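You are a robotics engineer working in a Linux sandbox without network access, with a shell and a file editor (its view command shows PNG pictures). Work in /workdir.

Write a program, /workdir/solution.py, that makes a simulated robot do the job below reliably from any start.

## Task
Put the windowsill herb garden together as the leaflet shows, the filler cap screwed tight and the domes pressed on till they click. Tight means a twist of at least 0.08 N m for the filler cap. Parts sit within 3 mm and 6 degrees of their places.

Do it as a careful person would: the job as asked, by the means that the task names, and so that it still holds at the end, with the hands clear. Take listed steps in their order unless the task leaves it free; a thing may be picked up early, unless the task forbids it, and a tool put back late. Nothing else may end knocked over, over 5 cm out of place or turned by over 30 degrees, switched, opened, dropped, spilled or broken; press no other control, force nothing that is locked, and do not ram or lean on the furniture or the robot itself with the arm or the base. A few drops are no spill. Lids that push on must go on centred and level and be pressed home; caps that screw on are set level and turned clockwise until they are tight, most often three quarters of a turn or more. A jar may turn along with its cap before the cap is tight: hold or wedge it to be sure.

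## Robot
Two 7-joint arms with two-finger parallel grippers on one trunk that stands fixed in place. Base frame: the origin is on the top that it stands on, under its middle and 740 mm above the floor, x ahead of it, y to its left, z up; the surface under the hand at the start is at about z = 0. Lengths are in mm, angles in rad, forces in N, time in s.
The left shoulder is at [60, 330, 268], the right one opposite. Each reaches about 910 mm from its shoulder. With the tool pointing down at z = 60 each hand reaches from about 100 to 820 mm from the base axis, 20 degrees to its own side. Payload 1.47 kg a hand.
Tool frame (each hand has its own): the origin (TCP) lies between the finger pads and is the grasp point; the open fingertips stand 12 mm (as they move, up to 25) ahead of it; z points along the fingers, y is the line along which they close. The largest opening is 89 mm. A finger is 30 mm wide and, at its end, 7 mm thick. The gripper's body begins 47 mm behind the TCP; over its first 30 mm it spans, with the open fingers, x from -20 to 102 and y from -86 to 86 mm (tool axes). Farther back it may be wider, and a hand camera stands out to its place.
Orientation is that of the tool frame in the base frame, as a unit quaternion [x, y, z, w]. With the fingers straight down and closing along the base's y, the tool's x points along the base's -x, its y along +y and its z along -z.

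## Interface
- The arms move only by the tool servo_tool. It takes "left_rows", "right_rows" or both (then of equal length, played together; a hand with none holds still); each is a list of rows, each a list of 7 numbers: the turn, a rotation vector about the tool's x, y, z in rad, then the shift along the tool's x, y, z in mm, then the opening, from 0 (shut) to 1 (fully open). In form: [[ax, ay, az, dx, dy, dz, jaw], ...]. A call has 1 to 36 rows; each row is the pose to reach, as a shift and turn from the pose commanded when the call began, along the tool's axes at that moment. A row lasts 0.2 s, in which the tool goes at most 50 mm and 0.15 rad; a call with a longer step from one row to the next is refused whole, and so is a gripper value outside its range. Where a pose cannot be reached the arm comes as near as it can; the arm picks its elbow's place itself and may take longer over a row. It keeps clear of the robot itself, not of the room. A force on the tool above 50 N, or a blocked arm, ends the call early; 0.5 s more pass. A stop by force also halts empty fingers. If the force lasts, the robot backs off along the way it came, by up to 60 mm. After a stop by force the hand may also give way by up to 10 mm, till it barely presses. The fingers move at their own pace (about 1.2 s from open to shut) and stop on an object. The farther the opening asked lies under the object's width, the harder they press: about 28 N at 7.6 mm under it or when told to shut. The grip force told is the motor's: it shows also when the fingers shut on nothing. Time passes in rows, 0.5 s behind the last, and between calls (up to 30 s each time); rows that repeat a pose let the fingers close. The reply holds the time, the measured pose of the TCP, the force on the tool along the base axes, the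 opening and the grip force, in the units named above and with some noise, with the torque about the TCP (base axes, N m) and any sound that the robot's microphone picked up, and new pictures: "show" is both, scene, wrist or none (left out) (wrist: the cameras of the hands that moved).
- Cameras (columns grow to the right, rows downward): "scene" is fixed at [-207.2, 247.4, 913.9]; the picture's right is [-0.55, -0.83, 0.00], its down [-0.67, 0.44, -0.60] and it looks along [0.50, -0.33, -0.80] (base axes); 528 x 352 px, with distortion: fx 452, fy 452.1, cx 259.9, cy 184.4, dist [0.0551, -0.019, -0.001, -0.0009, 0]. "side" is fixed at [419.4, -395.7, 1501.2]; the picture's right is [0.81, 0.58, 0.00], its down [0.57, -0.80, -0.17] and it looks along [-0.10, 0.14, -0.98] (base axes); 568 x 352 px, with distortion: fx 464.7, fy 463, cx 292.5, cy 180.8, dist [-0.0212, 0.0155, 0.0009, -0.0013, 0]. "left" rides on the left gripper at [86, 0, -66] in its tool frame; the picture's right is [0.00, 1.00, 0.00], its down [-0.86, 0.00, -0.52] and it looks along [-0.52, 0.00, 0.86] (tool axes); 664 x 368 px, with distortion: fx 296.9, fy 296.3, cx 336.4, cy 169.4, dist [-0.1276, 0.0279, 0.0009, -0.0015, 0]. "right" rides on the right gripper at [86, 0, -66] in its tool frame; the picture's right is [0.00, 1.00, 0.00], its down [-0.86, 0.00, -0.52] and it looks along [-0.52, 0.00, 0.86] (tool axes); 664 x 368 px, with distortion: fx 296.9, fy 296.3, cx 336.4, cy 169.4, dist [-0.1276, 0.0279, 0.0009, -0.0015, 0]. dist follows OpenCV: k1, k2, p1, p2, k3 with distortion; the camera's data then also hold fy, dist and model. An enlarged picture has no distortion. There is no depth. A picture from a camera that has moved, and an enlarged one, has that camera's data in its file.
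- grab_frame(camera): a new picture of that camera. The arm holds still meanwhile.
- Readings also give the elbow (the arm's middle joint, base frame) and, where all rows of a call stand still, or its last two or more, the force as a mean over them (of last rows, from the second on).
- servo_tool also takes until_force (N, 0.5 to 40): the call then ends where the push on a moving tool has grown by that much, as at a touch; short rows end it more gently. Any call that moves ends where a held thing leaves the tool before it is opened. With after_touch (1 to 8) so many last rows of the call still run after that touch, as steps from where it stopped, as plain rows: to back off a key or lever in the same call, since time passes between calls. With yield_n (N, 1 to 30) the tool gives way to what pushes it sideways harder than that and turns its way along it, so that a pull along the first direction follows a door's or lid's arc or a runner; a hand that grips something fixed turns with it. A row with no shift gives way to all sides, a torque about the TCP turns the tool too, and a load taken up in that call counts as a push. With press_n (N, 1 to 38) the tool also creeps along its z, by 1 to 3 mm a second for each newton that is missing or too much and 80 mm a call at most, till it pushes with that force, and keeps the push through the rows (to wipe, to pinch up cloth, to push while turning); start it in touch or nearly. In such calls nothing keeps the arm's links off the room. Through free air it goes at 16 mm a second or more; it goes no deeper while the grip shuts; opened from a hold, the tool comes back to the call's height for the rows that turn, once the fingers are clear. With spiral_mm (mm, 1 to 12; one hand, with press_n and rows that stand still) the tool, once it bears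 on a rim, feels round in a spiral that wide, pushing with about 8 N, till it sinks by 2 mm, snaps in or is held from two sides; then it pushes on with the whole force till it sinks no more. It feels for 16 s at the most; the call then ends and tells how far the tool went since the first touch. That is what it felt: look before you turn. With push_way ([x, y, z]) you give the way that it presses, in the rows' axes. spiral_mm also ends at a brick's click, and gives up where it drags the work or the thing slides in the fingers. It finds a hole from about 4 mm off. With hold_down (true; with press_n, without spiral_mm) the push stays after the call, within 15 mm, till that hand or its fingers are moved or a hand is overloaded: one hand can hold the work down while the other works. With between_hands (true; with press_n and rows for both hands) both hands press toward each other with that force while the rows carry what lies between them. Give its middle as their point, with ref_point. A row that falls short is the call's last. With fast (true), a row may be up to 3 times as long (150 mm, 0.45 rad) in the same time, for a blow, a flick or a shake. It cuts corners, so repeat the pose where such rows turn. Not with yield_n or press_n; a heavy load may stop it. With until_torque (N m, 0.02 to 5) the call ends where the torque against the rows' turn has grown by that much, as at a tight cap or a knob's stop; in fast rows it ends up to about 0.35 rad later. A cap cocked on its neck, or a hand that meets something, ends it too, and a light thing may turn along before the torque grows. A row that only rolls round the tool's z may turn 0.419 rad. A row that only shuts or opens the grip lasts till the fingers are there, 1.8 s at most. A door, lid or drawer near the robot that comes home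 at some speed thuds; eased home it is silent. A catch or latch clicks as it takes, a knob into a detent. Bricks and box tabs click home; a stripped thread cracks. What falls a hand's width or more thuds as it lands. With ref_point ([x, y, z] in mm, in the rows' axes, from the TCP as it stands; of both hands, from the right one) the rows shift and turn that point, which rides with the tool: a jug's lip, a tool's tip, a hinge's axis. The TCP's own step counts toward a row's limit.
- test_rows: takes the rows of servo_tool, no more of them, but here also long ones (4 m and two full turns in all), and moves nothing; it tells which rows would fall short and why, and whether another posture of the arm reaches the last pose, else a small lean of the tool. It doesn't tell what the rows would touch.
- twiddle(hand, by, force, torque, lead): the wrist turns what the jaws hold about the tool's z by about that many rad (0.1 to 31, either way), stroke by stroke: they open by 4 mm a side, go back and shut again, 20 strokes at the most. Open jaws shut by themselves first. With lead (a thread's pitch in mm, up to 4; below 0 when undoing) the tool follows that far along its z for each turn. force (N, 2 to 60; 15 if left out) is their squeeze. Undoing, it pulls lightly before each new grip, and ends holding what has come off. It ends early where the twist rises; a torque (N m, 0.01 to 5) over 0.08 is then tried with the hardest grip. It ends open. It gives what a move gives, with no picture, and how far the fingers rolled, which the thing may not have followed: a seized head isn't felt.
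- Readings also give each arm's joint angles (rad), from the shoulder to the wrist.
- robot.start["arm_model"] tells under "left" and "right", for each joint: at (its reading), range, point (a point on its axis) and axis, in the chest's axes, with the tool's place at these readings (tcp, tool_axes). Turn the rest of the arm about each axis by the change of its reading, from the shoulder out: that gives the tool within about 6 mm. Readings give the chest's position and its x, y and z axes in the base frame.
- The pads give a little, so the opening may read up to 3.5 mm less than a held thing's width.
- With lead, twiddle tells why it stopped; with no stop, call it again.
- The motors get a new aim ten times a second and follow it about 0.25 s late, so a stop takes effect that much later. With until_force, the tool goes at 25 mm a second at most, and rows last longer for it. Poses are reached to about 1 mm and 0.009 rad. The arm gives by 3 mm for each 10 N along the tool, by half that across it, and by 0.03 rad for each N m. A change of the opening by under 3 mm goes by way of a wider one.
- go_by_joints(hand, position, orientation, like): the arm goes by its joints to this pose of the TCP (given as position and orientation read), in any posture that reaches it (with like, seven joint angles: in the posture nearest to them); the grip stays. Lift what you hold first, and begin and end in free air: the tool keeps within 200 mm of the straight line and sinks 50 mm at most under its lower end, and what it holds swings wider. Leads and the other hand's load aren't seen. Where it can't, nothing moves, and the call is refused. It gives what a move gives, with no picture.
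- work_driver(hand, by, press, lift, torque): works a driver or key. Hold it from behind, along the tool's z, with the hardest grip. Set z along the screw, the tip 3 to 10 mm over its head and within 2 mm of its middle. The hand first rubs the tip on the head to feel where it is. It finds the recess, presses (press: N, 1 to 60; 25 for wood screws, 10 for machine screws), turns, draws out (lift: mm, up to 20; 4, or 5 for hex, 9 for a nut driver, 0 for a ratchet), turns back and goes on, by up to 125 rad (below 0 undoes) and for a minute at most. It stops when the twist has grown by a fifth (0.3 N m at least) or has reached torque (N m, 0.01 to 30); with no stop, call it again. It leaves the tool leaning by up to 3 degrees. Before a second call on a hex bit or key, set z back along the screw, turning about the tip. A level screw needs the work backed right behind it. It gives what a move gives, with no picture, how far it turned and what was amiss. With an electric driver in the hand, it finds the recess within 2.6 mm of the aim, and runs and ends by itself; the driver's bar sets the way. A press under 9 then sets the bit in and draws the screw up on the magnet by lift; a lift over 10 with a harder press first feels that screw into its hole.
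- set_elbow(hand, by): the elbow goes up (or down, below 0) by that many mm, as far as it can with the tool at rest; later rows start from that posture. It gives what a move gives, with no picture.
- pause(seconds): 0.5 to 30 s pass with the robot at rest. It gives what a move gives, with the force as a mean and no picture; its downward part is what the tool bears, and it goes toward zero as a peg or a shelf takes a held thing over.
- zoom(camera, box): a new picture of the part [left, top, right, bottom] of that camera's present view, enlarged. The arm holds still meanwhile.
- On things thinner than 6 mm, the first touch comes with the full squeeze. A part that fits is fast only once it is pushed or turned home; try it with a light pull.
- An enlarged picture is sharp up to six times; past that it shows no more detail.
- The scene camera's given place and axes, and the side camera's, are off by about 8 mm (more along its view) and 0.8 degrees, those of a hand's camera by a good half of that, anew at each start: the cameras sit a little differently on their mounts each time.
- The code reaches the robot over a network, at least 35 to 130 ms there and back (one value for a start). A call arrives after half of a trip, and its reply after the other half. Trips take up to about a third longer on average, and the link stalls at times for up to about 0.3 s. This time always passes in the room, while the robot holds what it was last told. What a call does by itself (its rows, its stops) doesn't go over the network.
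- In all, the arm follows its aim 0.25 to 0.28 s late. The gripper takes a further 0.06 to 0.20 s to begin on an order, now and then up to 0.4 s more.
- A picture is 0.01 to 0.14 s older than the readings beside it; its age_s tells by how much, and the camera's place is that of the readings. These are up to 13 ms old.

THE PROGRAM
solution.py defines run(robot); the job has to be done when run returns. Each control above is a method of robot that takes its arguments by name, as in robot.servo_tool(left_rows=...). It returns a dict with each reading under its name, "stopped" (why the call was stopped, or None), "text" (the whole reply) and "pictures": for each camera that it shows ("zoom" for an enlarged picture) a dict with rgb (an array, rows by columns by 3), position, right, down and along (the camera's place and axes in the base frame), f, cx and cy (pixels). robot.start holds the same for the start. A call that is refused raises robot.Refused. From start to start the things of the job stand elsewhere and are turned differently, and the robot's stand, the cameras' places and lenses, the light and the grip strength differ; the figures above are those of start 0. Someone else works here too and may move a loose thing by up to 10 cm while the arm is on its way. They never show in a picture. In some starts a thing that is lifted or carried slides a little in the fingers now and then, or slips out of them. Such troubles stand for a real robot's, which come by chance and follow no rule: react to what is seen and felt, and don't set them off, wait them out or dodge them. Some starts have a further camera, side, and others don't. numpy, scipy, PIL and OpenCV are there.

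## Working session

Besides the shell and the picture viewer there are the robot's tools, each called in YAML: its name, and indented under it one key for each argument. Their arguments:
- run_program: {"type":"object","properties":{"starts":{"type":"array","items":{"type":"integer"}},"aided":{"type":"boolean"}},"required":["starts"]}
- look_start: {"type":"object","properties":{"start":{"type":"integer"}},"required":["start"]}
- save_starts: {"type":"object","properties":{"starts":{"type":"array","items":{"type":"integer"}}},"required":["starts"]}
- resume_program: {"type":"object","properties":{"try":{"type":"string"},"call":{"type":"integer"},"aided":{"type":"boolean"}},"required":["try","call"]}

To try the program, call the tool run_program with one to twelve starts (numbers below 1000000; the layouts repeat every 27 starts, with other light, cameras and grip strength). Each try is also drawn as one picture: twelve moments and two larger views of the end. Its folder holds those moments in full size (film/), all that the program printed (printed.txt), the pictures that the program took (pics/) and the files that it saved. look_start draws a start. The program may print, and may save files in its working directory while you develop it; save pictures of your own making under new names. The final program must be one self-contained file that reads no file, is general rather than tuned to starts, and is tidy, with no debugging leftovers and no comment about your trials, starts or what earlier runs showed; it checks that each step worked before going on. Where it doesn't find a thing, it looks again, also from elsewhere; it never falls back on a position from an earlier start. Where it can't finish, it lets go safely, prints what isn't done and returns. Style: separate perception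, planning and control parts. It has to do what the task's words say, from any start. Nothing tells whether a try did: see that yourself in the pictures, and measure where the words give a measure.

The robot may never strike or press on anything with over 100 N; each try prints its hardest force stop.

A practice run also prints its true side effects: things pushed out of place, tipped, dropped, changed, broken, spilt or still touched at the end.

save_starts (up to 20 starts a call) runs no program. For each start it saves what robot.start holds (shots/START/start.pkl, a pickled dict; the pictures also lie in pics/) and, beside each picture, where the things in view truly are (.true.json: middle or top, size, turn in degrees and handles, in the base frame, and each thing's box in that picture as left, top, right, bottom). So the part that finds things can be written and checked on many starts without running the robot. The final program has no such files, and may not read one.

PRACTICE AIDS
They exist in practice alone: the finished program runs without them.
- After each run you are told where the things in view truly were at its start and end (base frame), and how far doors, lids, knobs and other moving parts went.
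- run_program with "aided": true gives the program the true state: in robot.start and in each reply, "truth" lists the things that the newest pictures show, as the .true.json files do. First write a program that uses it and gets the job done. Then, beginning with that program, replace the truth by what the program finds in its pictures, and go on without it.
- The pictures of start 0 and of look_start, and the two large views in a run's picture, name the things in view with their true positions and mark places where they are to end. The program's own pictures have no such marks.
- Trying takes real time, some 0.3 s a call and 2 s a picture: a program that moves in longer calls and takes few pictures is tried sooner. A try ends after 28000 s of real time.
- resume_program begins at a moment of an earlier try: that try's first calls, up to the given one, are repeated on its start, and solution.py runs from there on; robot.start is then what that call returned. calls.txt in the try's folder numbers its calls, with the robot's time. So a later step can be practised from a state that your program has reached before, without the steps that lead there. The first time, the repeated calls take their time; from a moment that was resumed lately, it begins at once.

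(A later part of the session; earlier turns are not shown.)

View /workdir/tmp/a.png

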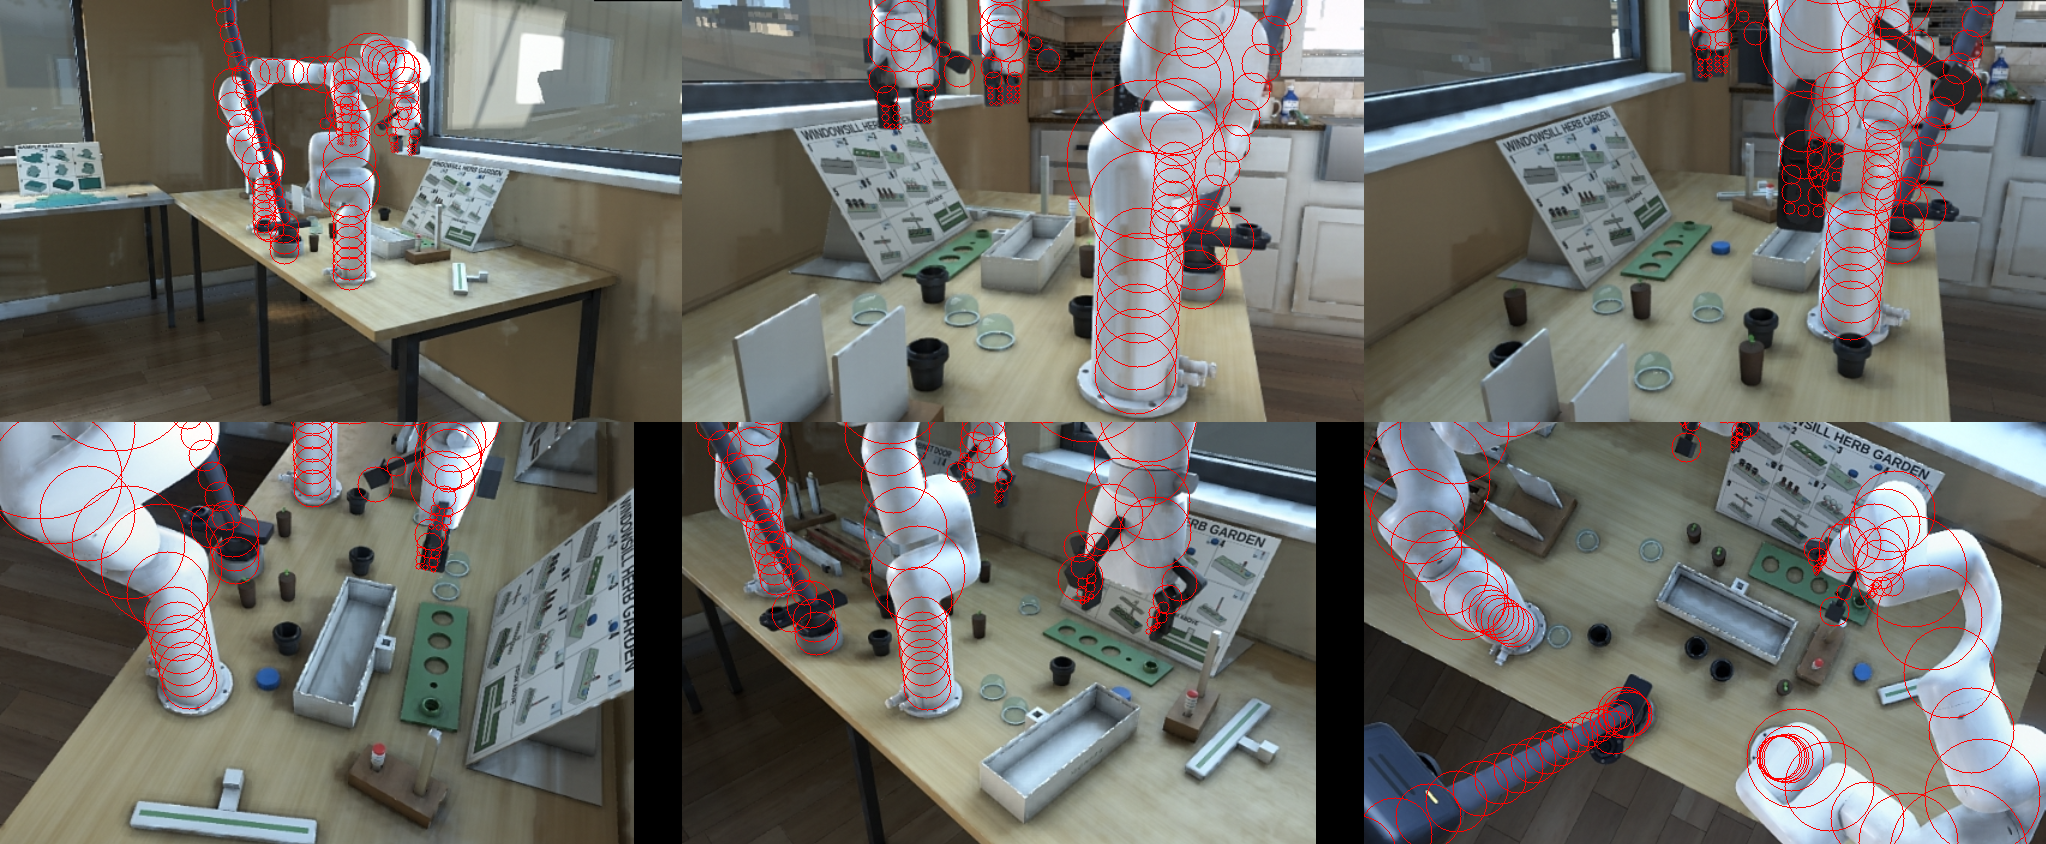

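```bash
cd /workdir; ls; ls src tools tmp runs
```

```text
pics
runs
shots
solution.py
src
start0
tmp
tools
runs:
002_start0
003_start0
004_start0
005_start0
006_start0
007_start0

src:
a_head.py
e_arm.py

tmp:
P2.pkl
a.png
b.png
m1.py
m2.py
ov.py

tools:
__pycache__
ex.py
lay.py
map.py
meas.py
mont.py
```

```bash
cd /workdir; cat src/a_head.py; cat src/e_arm.py
```

```text
"""Puts the windowsill herb garden together with two arms and their hand cameras.

The file has five parts: geometry, the kit, perception, planning and control.
Lengths are in mm and angles in rad; a pose is a 4 x 4 matrix in the base frame.
"""
from dataclasses import dataclass, field

import cv2
import numpy as np
from scipy import ndimage
from scipy.spatial.transform import Rotation

HANDS = ("left", "right")


class Setback(Exception):
    """A step didn't work; the part in question is looked for and tried again."""


# ======================================================================================
# Geometry
# ======================================================================================

def wrap(angle):
    return (angle + np.pi) % (2 * np.pi) - np.pi


def unit(v):
    return v / np.maximum(np.linalg.norm(v, axis=-1, keepdims=True), 1e-9)


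def _axis_turn(angle, i, j):
    angle = np.asarray(angle, float)
    m = np.broadcast_to(np.eye(3), angle.shape + (3, 3)).copy()
    m[..., i, i] = m[..., j, j] = np.cos(angle)
    m[..., j, i] = np.sin(angle)
    m[..., i, j] = -np.sin(angle)
    return m


def rot_y(angle):
    return _axis_turn(angle, 2, 0)


def rot_z(angle):
    return _axis_turn(angle, 0, 1)


def make_pose(point=(0, 0, 0), turn=np.eye(3)):
    pose = np.eye(4)
    pose[:3, :3], pose[:3, 3] = turn, point
    return pose


def flat_pose(x, y, z=0.0, yaw=0.0):
    return make_pose((x, y, z), rot_z(yaw))


def twist_pose(twist):
    """The pose for a rotation vector followed by a shift, six numbers in all."""
    return make_pose(twist[3:], Rotation.from_rotvec(twist[:3]).as_matrix())


def twist_of(pose):
    return np.r_[Rotation.from_matrix(pose[:3, :3]).as_rotvec(), pose[:3, 3]]


def tool_pose(point, heading, lean=0.0):
    """Fingers down, the camera on the side `heading`, the fingers leaning toward that side."""
    return make_pose(point, rot_z(heading) @ np.diag([1.0, -1.0, -1.0]) @ rot_y(lean))


def inverse(pose):
    return make_pose(-pose[:3, :3].T @ pose[:3, 3], pose[:3, :3].T)


def apply(pose, points):
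    return np.asarray(points, float) @ pose[:3, :3].T + pose[:3, 3]


def raised(pose, height):
    return make_pose((0, 0, height)) @ pose


def yaw_of(pose):
    return float(np.arctan2(pose[1, 0], pose[0, 0]))


def tilt_of(pose):
    return float(np.arccos(np.clip(pose[2, 2], -1, 1)))


def distance(a, b):
    """The level distance between two poses."""
    return float(np.linalg.norm(a[:2, 3] - b[:2, 3]))


# ======================================================================================
# Planning: the arm
# ======================================================================================

SHOULDER = {"left": np.array([60.0, 330.0, 268.0]), "right": np.array([60.0, -330.0, 268.0])}
JOINT_SIGN = {"left": np.array([-1, 1, -1, 1, -1, 1, -1]), "right": np.ones(7)}
JOINT_LOW = np.array([-3.054, -2.024, -3.054, -0.052, -3.054, -1.658, -3.054])
JOINT_HIGH = np.array([3.054, 2.059, 3.054, 3.159, 3.054, 3.106, 3.054])
UPPER_ARM = np.array([52.5, 0.0, 293.0])
FOREARM = np.array([-77.5, 0.0, 342.5])
WRIST_TO_TOOL = np.array([-76.0, 0.0, 246.8])

# Balls (x, y, z, radius) that cover the links, each in its link's frame.
UPPER_ARM_BALLS = np.array([[0, 0, 0, 85], [0, 0, 80, 72], [0, 0, 160, 55], [15, 0, 230, 68],
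                            [52, 0, 293, 85]], float)
FOREARM_BALLS = np.array([[-60, 0, 65, 68], [-77, 0, 140, 50], [-77, 0, 210, 55], [-77, 0, 280, 65],
                          [-77, 0, 342, 70]], float)
COLUMN_BALLS = np.array([[0, 0, z, 48] for z in range(-250, -70, 30)] + [[0, 0, -50, 60]], float)
CAMERA_POLE_BALLS = np.array([[0, 0, 20, 52], [0, 0, 55, 52], [0, 0, 95, 55], [-45, 0, 95, 45]]
                             + [[-0.26 * (z - 100), 0, z, 30] for z in range(130, 900, 40)], float)


def link_frames(hand, q):
    """For joint angles (..., 7): the turns of the seven links, the elbow, the wrist and the TCP."""
    q = np.asarray(q) * JOINT_SIGN[hand]
    turns = [rot_z(q[..., 0])]
    for joint in range(1, 7):
        turns.append(turns[-1] @ (rot_y if joint % 2 else rot_z)(q[..., joint]))
    turns[6] = turns[6] @ rot_z(np.pi)
    elbow = SHOULDER[hand] + turns[2] @ UPPER_ARM
    wrist = elbow + turns[3] @ FOREARM
    return turns, elbow, wrist, wrist + turns[5] @ WRIST_TO_TOOL


def forward(hand, q):
    turns, _, _, point = link_frames(hand, q)
    return make_pose(point, turns[6])


def postures(hand, pose, count=81):
    """All postures that reach a pose, sampled over the last joint's angle."""
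    q7 = np.linspace(-3.0, 3.0, count)
    link6 = pose[:3, :3] @ rot_z(-q7 - np.pi)
    span = pose[:3, 3] - link6 @ WRIST_TO_TOOL - SHOULDER[hand]
    a, b = np.linalg.norm(UPPER_ARM), np.linalg.norm(FOREARM)
    found = []
    with np.errstate(invalid="ignore"):
        q4 = (np.arccos(((span ** 2).sum(1) - a * a - b * b) / (2 * a * b))
              + np.arccos(UPPER_ARM @ FOREARM / (a * b)))
        span4 = rot_y(-q4) @ UPPER_ARM + FOREARM
        span6 = np.einsum("nji,nj->ni", link6, span)
        bend = np.arccos(span4[:, 2] / np.hypot(span6[:, 0], span6[:, 2]))
        for side in (1, -1):
            q6 = wrap(side * bend - np.arctan2(span6[:, 0], span6[:, 2]))
            span5 = np.einsum("nij,nj->ni", rot_y(q6), span6)
            q5 = wrap(np.arctan2(span4[:, 1], span4[:, 0]) - np.arctan2(span5[:, 1], span5[:, 0]))
            link3 = link6 @ rot_y(-q6) @ rot_z(-q5) @ rot_y(-q4)
            q1 = np.arctan2(link3[:, 1, 2], link3[:, 0, 2])
            q2 = np.arccos(np.clip(link3[:, 2, 2], -1, 1))
            q3 = np.arctan2(link3[:, 2, 1], -link3[:, 2, 0])
            found.append(np.c_[q1, q2, q3, q4, q5, q6, q7])
            found.append(np.c_[wrap(q1 + np.pi), -q2, wrap(q3 + np.pi), q4, q5, q6, q7])
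        q = np.vstack(found) * JOINT_SIGN[hand]
        return q[joint_room(q) > 0]


def joint_room(q):
    return np.minimum(q - JOINT_LOW, JOINT_HIGH - q).min(-1)


def track(hand, q, goal):
    """The postures on a straight way to a pose with the least joint motion; None if out of reach."""
    start = forward(hand, q)
    whole = twist_of(inverse(start) @ goal)
    steps = int(max(np.linalg.norm(whole[3:]) / 25, np.linalg.norm(whole[:3]) / 0.2)) + 1
    way = [np.array(q, float)]
    for step in range(1, steps + 1):
        aim, q = start @ twist_pose(whole * step / steps), way[-1].copy()
        for _ in range(6):
            turns, elbow, wrist, point = link_frames(hand, q)
            error = np.r_[Rotation.from_matrix(aim[:3, :3] @ turns[6].T).as_rotvec(),
                          (aim[:3, 3] - point) / 300]
            if np.abs(error).max() < 5e-4:
                break
            axes = np.array([turn[:, 2 - joint % 2] for joint, turn in enumerate(turns)])
            pivots = np.array([SHOULDER[hand]] * 3 + [elbow, wrist, wrist, point])
            jacobian = np.c_[axes, np.cross(axes, point - pivots) / 300].T * JOINT_SIGN[hand]
            pinned = np.minimum(q - JOINT_LOW, JOINT_HIGH - q) < 0.021
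            jacobian[:, pinned] *= 0.1
            move = jacobian.T @ np.linalg.solve(jacobian @ jacobian.T + 1e-5 * np.eye(6), error)
            q = np.clip(q + np.where(pinned, 0.1, 1) * move, JOINT_LOW + 0.02, JOINT_HIGH - 0.02)
        else:
            return None
        if np.abs(q - way[-1]).max() > 0.6:
            return None
        way.append(q)
    return np.array(way)


def fingertip(gap):
    """How far the fingertips stand ahead of the TCP at this opening."""
    return float(np.sqrt(55.0 ** 2 - (gap / 2 - 9.0) ** 2) - 30.0)


def hand_balls(gap):
    """Balls that cover the gripper, its camera and the wrist, in the tool frame."""
    tip, balls = fingertip(gap), []
    for side in (-1, 1):
        balls += [[x, side * (gap / 2 + 3.5), tip - 4.5, 4.5] for x in (-10, 0, 10)]
        balls += [[x, side * (gap / 2 + 6), tip - back, 7] for x in (-9, 9) for back in (17, 30)]
        balls += [[0, side * (gap / 2 + 14), tip - 47, 17], [0, side * (gap / 2 + 23), tip - 70, 20],
                  [0, side * 30, -105, 39], [0, side * 20, -135, 40]]
    balls += [[86, 0, -70, 24], [62, 0, -100, 13], [0, 0, -175, 50], [0, 0, -220, 48], [0, 0, -260, 52]]
    return np.array(balls, float)


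def placed_balls(balls, turn, point):
    """Balls (n, 4) carried by turns (m, 3, 3) and points (m, 3): an array (m, n, 4)."""
    centres = np.einsum("mij,nj->mni", turn, balls[:, :3]) + np.reshape(point, (-1, 1, 3))
    return np.concatenate([centres, np.broadcast_to(balls[:, 3:], centres.shape[:2] + (1,))], -1)


def arm_balls(hand, q, on_tool):
    """The balls of the upper arm, the forearm and the tool for postures (m, 7)."""
    turns, elbow, _, point = link_frames(hand, q)
    return (placed_balls(UPPER_ARM_BALLS, turns[2], SHOULDER[hand]),
            placed_balls(FOREARM_BALLS, turns[3], elbow), placed_balls(on_tool, turns[6], point))


def column_balls(hand):
    return COLUMN_BALLS + np.r_[SHOULDER[hand], 0]


def ball_gap(a, b):
    """The least gap between two sets of balls, (m, n, 4) and (m or 1, k, 4), for each m."""
    between = np.linalg.norm(a[:, :, None, :3] - b[:, None, :, :3], axis=-1)
    return (between - a[:, :, None, 3] - b[:, None, :, 3]).min((1, 2))
```

```bash
cd /workdir; cat tools/ex.py tools/meas.py tools/map.py tools/lay.py
```

```text
import numpy as np, pickle
from scipy.spatial.transform import Rotation as Ro
def down(yaw,tilt=0.):
    """tool pointing down; tool x (camera side) points to heading yaw (deg); tilt about tool y so z leans toward the camera side"""
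    a=np.radians(yaw)
    x=np.array([np.cos(a),np.sin(a),0]);z=np.array([0,0,-1.])
    R=np.c_[x,np.cross(z,x),z]
    return R@Ro.from_rotvec([0,np.radians(tilt),0]).as_matrix()
class Arm:
    def __init__(s,robot,h):
        s.r=robot;s.h=h;st=robot.start
        s.p=np.array(st[h+'_position'],float);s.R=Ro.from_quat(st[h+'_orientation']).as_matrix();s.jaw=1.;s.last=st
    def sync(s):
        s.p=np.array(s.last[s.h+'_position'],float);s.R=Ro.from_quat(s.last[s.h+'_orientation']).as_matrix()
    def go(s,p=None,R=None,jaw=None,step=40,hold=0,show='none',v=True,rot=None,**kw):
        p=s.p if p is None else np.array(p,float);R=s.R if R is None else R
        jaw=s.jaw if jaw is None else jaw
        rv=Ro.from_matrix(s.R.T@R).as_rotvec() if rot is None else np.array(rot,float);d=s.R.T@(p-s.p)
        n=int(max(1,np.ceil(np.linalg.norm(d)/step),np.ceil(np.linalg.norm(rv)/.14)))
        rows=[[*map(float,rv*k/n),*map(float,d*k/n),jaw] for k in range(1,n+1)]
        rows+=[rows[-1]]*hold
        r=s.r.servo_tool(**{s.h+'_rows':rows},show=show,**kw)
        s.last=r;s.p=p;s.R=s.R@Ro.from_rotvec(rv).as_matrix();s.jaw=jaw
        if r['stopped'] or kw: s.sync()
        if v: s.rep(r,p)
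        return r
    def rep(s,r,p=None):
        h=s.h
        extra=[l for l in r['text'].split('\n') if not l.startswith(('left_','right_','chest','time'))]
        print(h,'t',r['time'],'aim',None if p is None else np.round(p,1),'at',r[h+'_position'],'F',r[h+'_force'],'T',r[h+'_torque'],'gap',r[h+'_finger_gap'],'gf',r[h+'_grasp_force'],'q',np.round(r[h+'_joint angles'],2),r['stopped'],extra)
    def look(s,target,dist,yaw,pitch=0):
        """camera looks at target; pitch 0 = straight down, 31 = tool vertical"""
        R=down(yaw,31.1-pitch)
        al=R@np.array([-.517,0,.856]);c=np.array(target)-al*dist
        return c-R@np.array([86.6,0,-67.1]),R
def truth(r,name): return [t for t in r['truth'] if t['name'].endswith(name)]
SH={'left':np.array([60,330,268.]),'right':np.array([60,-330,268.])}
SG={'left':np.array([-1,1,-1,1,-1,1,-1.]),'right':np.ones(7)}
LO=np.array([-3.054,-2.024,-3.054,-.052,-3.054,-1.658,-3.054]);HI=np.array([3.054,2.059,3.054,3.159,3.054,3.106,3.054])
def Rz(a):
    a=np.asarray(a,float);c,s=np.cos(a),np.sin(a);M=np.zeros(a.shape+(3,3));M[...,0,0]=c;M[...,0,1]=-s;M[...,1,0]=s;M[...,1,1]=c;M[...,2,2]=1;return M
def Ry(a):
    a=np.asarray(a,float);c,s=np.cos(a),np.sin(a);M=np.zeros(a.shape+(3,3));M[...,0,0]=c;M[...,0,2]=s;M[...,2,0]=-s;M[...,2,2]=c;M[...,1,1]=1;return M
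A_=np.array([52.5,0,293]);B_=np.array([-77.5,0,342.5]);C_=np.array([-76,0,246.8])
def fk(h,q):
    q=np.asarray(q)*SG[h]
    R3=Rz(q[...,0])@Ry(q[...,1])@Rz(q[...,2]);R4=R3@Ry(q[...,3]);R6=R4@Rz(q[...,4])@Ry(q[...,5])
    E=SH[h]+R3@A_;W=E+R4@B_
    return W+R6@C_,R6@Rz(q[...,6]+np.pi),E,W
wrap=lambda a:(a+np.pi)%(2*np.pi)-np.pi
def ik(h,p,R,q7=np.linspace(-3,3,61)):
    R6=R@Rz(-q7-np.pi);d=p-R6@C_-SH[h];a,b=np.linalg.norm(A_),np.linalg.norm(B_)
    with np.errstate(invalid='ignore'):
        q4=np.arccos(((d*d).sum(-1)-a*a-b*b)/(2*a*b))+np.arctan2(52.5,293)+np.arctan2(77.5,342.5)
        d4=Ry(-q4)@A_+B_;d6=np.einsum('nji,nj->ni',R6,d)
        out=[]
        for s in(1,-1):
            q6=wrap(-np.arctan2(d6[:,0],d6[:,2])+s*np.arccos(d4[:,2]/np.hypot(d6[:,0],d6[:,2])))
            d5=np.einsum('nij,nj->ni',Ry(q6),d6);q5=wrap(np.arctan2(d4[:,1],d4[:,0])-np.arctan2(d5[:,1],d5[:,0]))
            R3=R6@Ry(-q6)@Rz(-q5)@Ry(-q4)
            q2=np.arccos(R3[:,2,2].clip(-1,1));q1=np.arctan2(R3[:,1,2],R3[:,0,2]);q3=np.arctan2(R3[:,2,1],-R3[:,2,0])
            out+=[np.c_[q1,q2,q3,q4,q5,q6,q7],np.c_[wrap(q1+np.pi),-q2,wrap(q3+np.pi),q4,q5,q6,q7]]
    Q=np.vstack(out);Q=Q[((Q>LO)&(Q<HI)).all(1)]
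    return Q*SG[h]
np.set_printoptions(precision=2,suppress=True,linewidth=200)
def tip(gap): return 12+np.sqrt(55**2-(35.5-(89-gap)/2)**2)-42
def gj(A,p,R,flip=False):
    robot=A.r
    p=np.array(p,float);Q=ik(A.h,p,R)
    _,_,E,W=fk(A.h,Q)
    cost=-E[:,2]/50+np.abs(Q[:,2])+ (np.abs(Q[:,4]) if not flip else -np.abs(Q[:,4])+3*(Q[:,5]>0))
    q=Q[np.argmin(cost)]
    r=robot.go_by_joints(hand=A.h,position=p.tolist(),orientation=Ro.from_matrix(R).as_quat().tolist(),like=q.tolist())
    A.last=r;A.p=p;A.R=R
    if r['stopped']:A.sync()
    A.rep(r,p)
    return r
def rep(s,r,p=None):
    h=s.h
    extra=[l for l in r['text'].split('\n') if not l.startswith(('left_','right_','chest','time','stops so')) and 'joints allow' not in l]
    at=np.array(r[h+'_position'])
    print(h[0],r['time'],at,'err',None if p is None else at-p,'F',r[h+'_force'],'T',r[h+'_torque'],'gap',r[h+'_finger_gap'],'gf',r[h+'_grasp_force'],extra or '')
Arm.rep=rep
def tr(r,name):
    for t in r.get('truth',[]):
        if t['name'].endswith(name): print('   TRUE',name,t['centre'],t['yaw'],t['tilt'],t['foot_top_z'])
def loc(c,a,x,y=0):
    a=np.radians(a);return np.array([c[0]+x*np.cos(a)-y*np.sin(a),c[1]+x*np.sin(a)+y*np.cos(a)])
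import json,numpy as np,cv2
from scipy.spatial.transform import Rotation as Ro
from scipy.optimize import least_squares
from scipy.ndimage import map_coordinates
class Pic:
    def __init__(s,path,hand):
        d=json.load(open(path+'.json'));s.d=d;s.hand=hand;s.name=path
        s.rgb=cv2.imread(path+'.png')[...,::-1].copy();s.sm=cv2.GaussianBlur(s.rgb.astype(np.float32),(0,0),.7)
        s.c=np.array(d['position']);U,_,V=np.linalg.svd(np.array([d['right'],d['down'],d['along']]).T);s.R=U@V
        s.dist=d.get('dist',[0]*5)
    def proj(s,X,P):
        h=s.hand
        m=np.array([P.get(h+k,0) for k in('rx','ry','rz','tx','ty','tz','f')])
        Y=((X-s.c)@s.R-m[3:6])@Ro.from_rotvec(m[:3]*.01).as_matrix()
        x,y=Y[:,0]/Y[:,2],Y[:,1]/Y[:,2];k1,k2,p1,p2,_=s.dist;r2=x*x+y*y;g=1+k1*r2+k2*r2*r2
        x,y=x*g+2*p1*x*y+p2*(r2+2*x*x),y*g+p1*(r2+2*y*y)+2*p2*x*y
        k=1+m[6]*.01
        return np.c_[k*s.d['f']*x+s.d['cx'],k*s.d.get('fy',s.d['f'])*y+s.d['cy']]
def seg(a,b,n=20):
    a,b=np.array(a,float),np.array(b,float);t=np.linspace(.08,.92,n)[:,None]
    return np.c_[a+(b-a)*t,np.tile((b-a)/np.linalg.norm(b-a),(n,1))]
def rect(x,y,z,w,h,n=16):
    c=[(x-w/2,y-h/2,z),(x+w/2,y-h/2,z),(x+w/2,y+h/2,z),(x-w/2,y+h/2,z)]
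    return np.vstack([seg(c[i],c[(i+1)%4],n) for i in range(4)])
def circ(x,y,z,r,n=40,a0=0,a1=360):
    a=np.radians(np.linspace(a0,a1,n,endpoint=False));return np.c_[x+r*np.cos(a),y+r*np.sin(a),z+0*a,-np.sin(a),np.cos(a),0*a]
def place(E,x,y,yaw):
    R=Ro.from_euler('z',yaw,degrees=True).as_matrix();return np.c_[E[:,:3]@R.T+(x,y,0),E[:,3:]@R.T]
def fit(obs,P,free,prior={},ranges=(12,8,5,3,2,2),verbose=True):
    P=dict(P)
    for rg in ranges:
        M=[]
        for pic,fn in obs:
            E=fn(P);u=pic.proj(E[:,:3],P);t=pic.proj(E[:,:3]+.01*E[:,3:],P)-u;t/=np.linalg.norm(t,axis=1)[:,None];n=np.c_[-t[:,1],t[:,0]]
            ss=np.arange(-rg-1,rg+1.01,.25)
            S=u[:,None]+n[:,None]*ss[None,:,None]
            prof=sum(np.stack([map_coordinates(np.sqrt(pic.sm[...,c]),[S[...,1]+k*t[:,1:],S[...,0]+k*t[:,:1]],order=1,mode='nearest') for c in range(3)],-1) for k in(-1.5,0,1.5))
            g=np.linalg.norm(prof[:,4:]-prof[:,:-4],axis=-1);s2=ss[2:-2];j=(g*np.exp(-.5*(s2/rg/1.2)**2)).argmax(1)
            ok=(j>0)&(j<len(s2)-1)&(u>3).all(1)&(u<np.array(pic.rgb.shape[1::-1])-4).all(1)&(g.max(1)>.5)
            M.append((u+n*s2[j][:,None],n,ok))
        def res(v):
            Q=dict(P);Q.update(zip(free,v))
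            return np.concatenate([((pic.proj(fn(Q)[:,:3],Q)-m)*n).sum(1)[ok] for (pic,fn),(m,n,ok) in zip(obs,M)]+[[(Q[k]-a)/b for k,(a,b) in prior.items()]])
        r=least_squares(res,[P.get(k,0) for k in free],loss='cauchy',f_scale=max(.5,rg/4),max_nfev=15);P.update(zip(free,r.x))
    if verbose:
        C=np.linalg.pinv(r.jac.T@r.jac)
        print('med res %.2f'%np.median(abs(r.fun)),' '.join(f'{k}={P[k]:.2f}({np.sqrt(C[i,i]):.2f})' for i,k in enumerate(free)))
    return P
def draw(obs,P,out,cols=3,sc=1):
    ims={}
    for pic,fn in obs:
        im=ims.setdefault(pic.name,cv2.resize(pic.rgb[:368,:664,::-1],None,fx=sc,fy=sc,interpolation=cv2.INTER_CUBIC))
        for u in (pic.proj(fn(P)[:,:3],P)+.5)*sc-.5:
            if abs(u).max()<5000: cv2.circle(im,tuple(np.round(u*8).astype(int)),8,(255,0,255),-1,cv2.LINE_AA,3)
    L=[cv2.copyMakeBorder(i,0,int(368*sc)+1-i.shape[0],0,int(664*sc)+1-i.shape[1],0) for i in ims.values()]
    while len(L)%cols:L.append(L[0]*0)
    cv2.imwrite(out,np.vstack([np.hstack(L[i:i+cols]) for i in range(0,len(L),cols)]))
import json,glob,pickle,numpy as np,cv2
def things(s):
    T={}
    for f in glob.glob(f'/workdir/shots/{s}/pics/*.true.json'):
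        for t in json.load(open(f))['things']:
            T[(t['name'],tuple(t['centre']))]=t
    return list(T.values())
if __name__=='__main__':
    ims=[]
    for s in range(20):
        sc=0.28
        im=np.full((int(900*sc),int(1800*sc),3),255,np.uint8)
        P=lambda x,y:(int((850-y)*sc),int((750-x)*sc))
        for y in(330,-330): cv2.circle(im,P(60,y),int(65*sc),(0,0,0),1)
        cv2.circle(im,P(0,0),3,(0,0,0),-1)
        col={'tank':(100,100,100),'deck':(0,160,0),'basket':(0,0,0),'plug':(0,60,140),'dome':(255,200,0),'cap':(255,0,0),'gauge':(0,0,255)}
        for t in things(s):
            a=np.radians(t['yaw']);R=np.array([[np.cos(a),-np.sin(a)],[np.sin(a),np.cos(a)]])
            c=np.array(t['centre'][:2]);h=np.array(t['size'][:2])/2
            pts=np.array([P(*(c+R@(h*k))) for k in[(1,1),(1,-1),(-1,-1),(-1,1)]])
            n=t['name'].split()[-1]
            if n in('basket','plug','dome','cap'): cv2.circle(im,P(*c),int(h[0]*sc),col[n],-1)
            else: cv2.polylines(im,[pts],True,col.get(n,(200,0,200)),1)
            if n in('tank','bar'): cv2.circle(im,P(*(c+R@(h*(0,1)))),3,(0,0,255),-1)
            if n=='deck': cv2.circle(im,P(*(c+R@(h*(.7,0)))),3,(0,0,255),-1)
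        cv2.putText(im,str(s),(5,20),0,.7,(0,0,0),2);cv2.rectangle(im,(0,0),im.shape[1::-1],(0,0,0),1)
        ims.append(im)
    cv2.imwrite('tmp/b.png',np.vstack([np.hstack(ims[i:i+4]) for i in range(0,20,4)]))
import json,glob,pickle,numpy as np
for s in range(20):
    T={}
    for f in glob.glob(f'shots/{s}/pics/*.true.json'):
        for t in json.load(open(f))['things']:
            T[(t['name'],tuple(t['centre']))]=t
    st=pickle.load(open(f'shots/{s}/start.pkl','rb'))
    print(s,list(st['pictures']),st['left_position'],st['right_position'],st['chest position'],len(T))
    print('   ','; '.join(f"{k[0].split()[-1]} {int(k[1][0])},{int(k[1][1])}"+(f" y{int(t['yaw'])}" if k[0].split()[-1] in('tank','deck','bar','holder') else '') for k,t in sorted(T.items())))
    print('   ',{k[0].split()[-1]:tuple(int(x) for x in t['size']) for k,t in sorted(T.items())} if s<4 else '')
```

```bash
cd /workdir; python3 tools/map.py; cat tmp/m2.py; cat solution.py; ls runs/*/pics | head -100
```

```text
import sys;sys.path.insert(0,'tools')
from meas import *
D='runs/003_start0/pics/'
R=lambda n:Pic(D+n,'R');Lp=lambda n:Pic(D+n,'L')
P=dict(Rrx=-.02,Rry=-.05,Rrz=-.56,Rtx=-.8,Rty=-1.3,Rtz=12.0,
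 bx=337,by=69,bz=49,bi=17.5,bo=20.5,fr=24.5,fz=41,fz0=31,br=15,ox=332,oy=238,oz=3,oi=21,oo=24,px=260,py=219,pz=55,pr=17,pr0=13,
 tx=320,ty=-189.6,ta=96.45,dx=449.5,dy=-229,da=-90.9)
def half(pic,x,y,z,r,w=70,far=False):
    a=np.degrees(np.arctan2(pic.c[1]-y,pic.c[0]-x))+180*far;return circ(x,y,z,r,20,a-w,a+w)
b3,b5=Lp('003_zoom'),Lp('005_zoom');p15=Lp('015_zoom')
top=lambda P:np.vstack([circ(P['bx'],P['by'],P['bz'],P['bi']),circ(P['bx'],P['by'],P['bz'],P['bo'])])
dome=lambda P:np.vstack([circ(P['ox'],P['oy'],P['oz'],P['oi']),circ(P['ox'],P['oy'],P['oz'],P['oo'])])
tank=lambda P:place(rect(0,0,60,300,100,25),P['tx'],P['ty'],P['ta'])
deck=lambda P:place(np.vstack([rect(0,0,8,291,91,20)]+[circ(16-62*i,0,8,21,24) for i in range(3)]),P['dx'],P['dy'],P['da'])
wide=[(Lp(n),f) for n in('000_left','002_left','004_left') for f in(tank,deck)]
P['Ltz']=11;M=['Lrx','Lry','Lrz','Ltx','Lty','Ltz']
obs=[(b3,top),(b3,lambda P:circ(P['bx'],P['by'],P['fz'],P['fr'])),(b5,top),(b5,lambda P:np.vstack([half(b5,P['bx'],P['by'],P['fz'],P['fr'],90),half(b5,P['bx'],P['by'],P['fz0'],P['fr'],60),half(b5,P['bx'],P['by'],0,P['br'],60)])),
(Lp('008_zoom'),dome),(Lp('010_zoom'),dome),(Lp('013_zoom'),dome),(p15,lambda P:np.vstack([circ(P['px'],P['py'],P['pz'],P['pr']),half(p15,P['px'],P['py'],0,P['pr0'],60)]))]
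P=fit(obs[:1]+obs[2:3]+obs[4:7]+wide,P,M,ranges=(10,8,5,3,2),prior={k:(P.get(k,0),1) for k in M})
P=fit(obs+wide,P,M+['bx','by','ox','oy','px','py','bi','bo','fr','fz','fz0','br','oz','oi','oo','pz','pr','pr0'],ranges=(5,4,3,2),prior={'px':(260,.3),'py':(219,.3)})
draw(obs+wide,P,'tmp/a.png')
import pickle;pickle.dump(P,open('tmp/P2.pkl','wb'))
import sys,os,time
sys.path.insert(0,'/workdir/tools')
from ex import *
def run(robot):
    L=Arm(robot,'left');A=Arm(robot,'right')
    T=(320.2,-189.6);ta=96.5
    A.jaw=.5
    def pick(A,c,hd,z,op,name,up=280):
        gj(A,[*c,up],down(hd));A.go([*c,z+50],jaw=op/89,hold=1,show='wrist');A.go([*c,z],step=12,hold=2)
        A.go(jaw=0);A.go([*c,z+45],step=15);r=A.go([*c,up],hold=1,show='wrist');tr(r,name)
    def put(A,c,hd,z,op,name,up=280,press=6,z0=None,**kw):
        gj(A,[*c,up],down(hd));r=A.go([*c,z0],hold=2,show='wrist');tr(r,name)
        e=np.array(r[A.h+'_position'])[:2]-c;c2=c-e
        r=A.go([*c2,z],step=4,until_force=4,show='wrist');tr(r,name)
        r=A.go(hold=10,press_n=press,**kw);tr(r,name)
        A.go(jaw=op/89);r=A.go([*c,up],show='wrist');tr(r,name)
    B=(331.6,-628.4);ba=163.2
    pick(A,loc(B,ba,0,64),ba-90,29,50,'bar',300)
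    put(A,loc(T,ta,0,64),ta-90,170,50,'bar',300,z0=245)
    gj(A,[250,-600,330],down(90))
    def shot(A,t,d,yaw,pitch,box=None):
        p,R=A.look(t,d,yaw,pitch)
        try: gj(A,p,R)
        except Exception as e: print('skip',e);return
        robot.pause(seconds=.5)
        w=box/d*297
        z=robot.zoom(camera=A.h,box=[int(336-w*.9),int(169-w/2),int(336+w*.9),int(169+w/2)])
    for yaw,pitch in((100,40),(170,35),(40,35),(130,60)):
        shot(L,[300,-190,130],330,yaw,pitch,220)
runs/002_start0/pics:
000_left.json
000_left.png
000_right.json
000_right.png
000_scene.json
000_scene.png
000_side.json
000_side.png
001_zoom.json
001_zoom.png
002_zoom.json
002_zoom.png
003_zoom.json
003_zoom.png
004_zoom.json
004_zoom.png
005_zoom.json
005_zoom.png
006_zoom.json
006_zoom.png
007_zoom.json
007_zoom.png
008_zoom.json
008_zoom.png
009_zoom.json
009_zoom.png
010_zoom.json
010_zoom.png
011_zoom.json
011_zoom.png

runs/003_start0/pics:
000_left.json
000_left.png
000_right.json
000_right.png
000_scene.json
000_scene.png
000_side.json
000_side.png
002_left.json
002_left.png
003_zoom.json
003_zoom.png
004_left.json
004_left.png
005_zoom.json
005_zoom.png
006_left.json
006_left.png
008_zoom.json
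008_zoom.png
009_left.json
009_left.png
010_zoom.json
010_zoom.png
011_left.json
011_left.png
013_zoom.json
013_zoom.png
014_left.json
014_left.png
015_zoom.json
015_zoom.png
017_left.json
017_left.png
019_zoom.json
019_zoom.png
021_right.json
021_right.png
022_zoom.json
022_zoom.png
023_right.json
023_right.png
025_zoom.json
025_zoom.png
026_right.json
026_right.png
027_zoom.json
027_zoom.png
028_right.json
028_right.png
029_zoom.json
029_zoom.png
031_right.json
031_right.png
033_zoom.json
033_zoom.png
034_right.json
034_right.png
035_zoom.json
035_zoom.png
036_right.json
036_right.png
038_zoom.json
038_zoom.png
039_right.json
039_right.png
040_zoom.json
```

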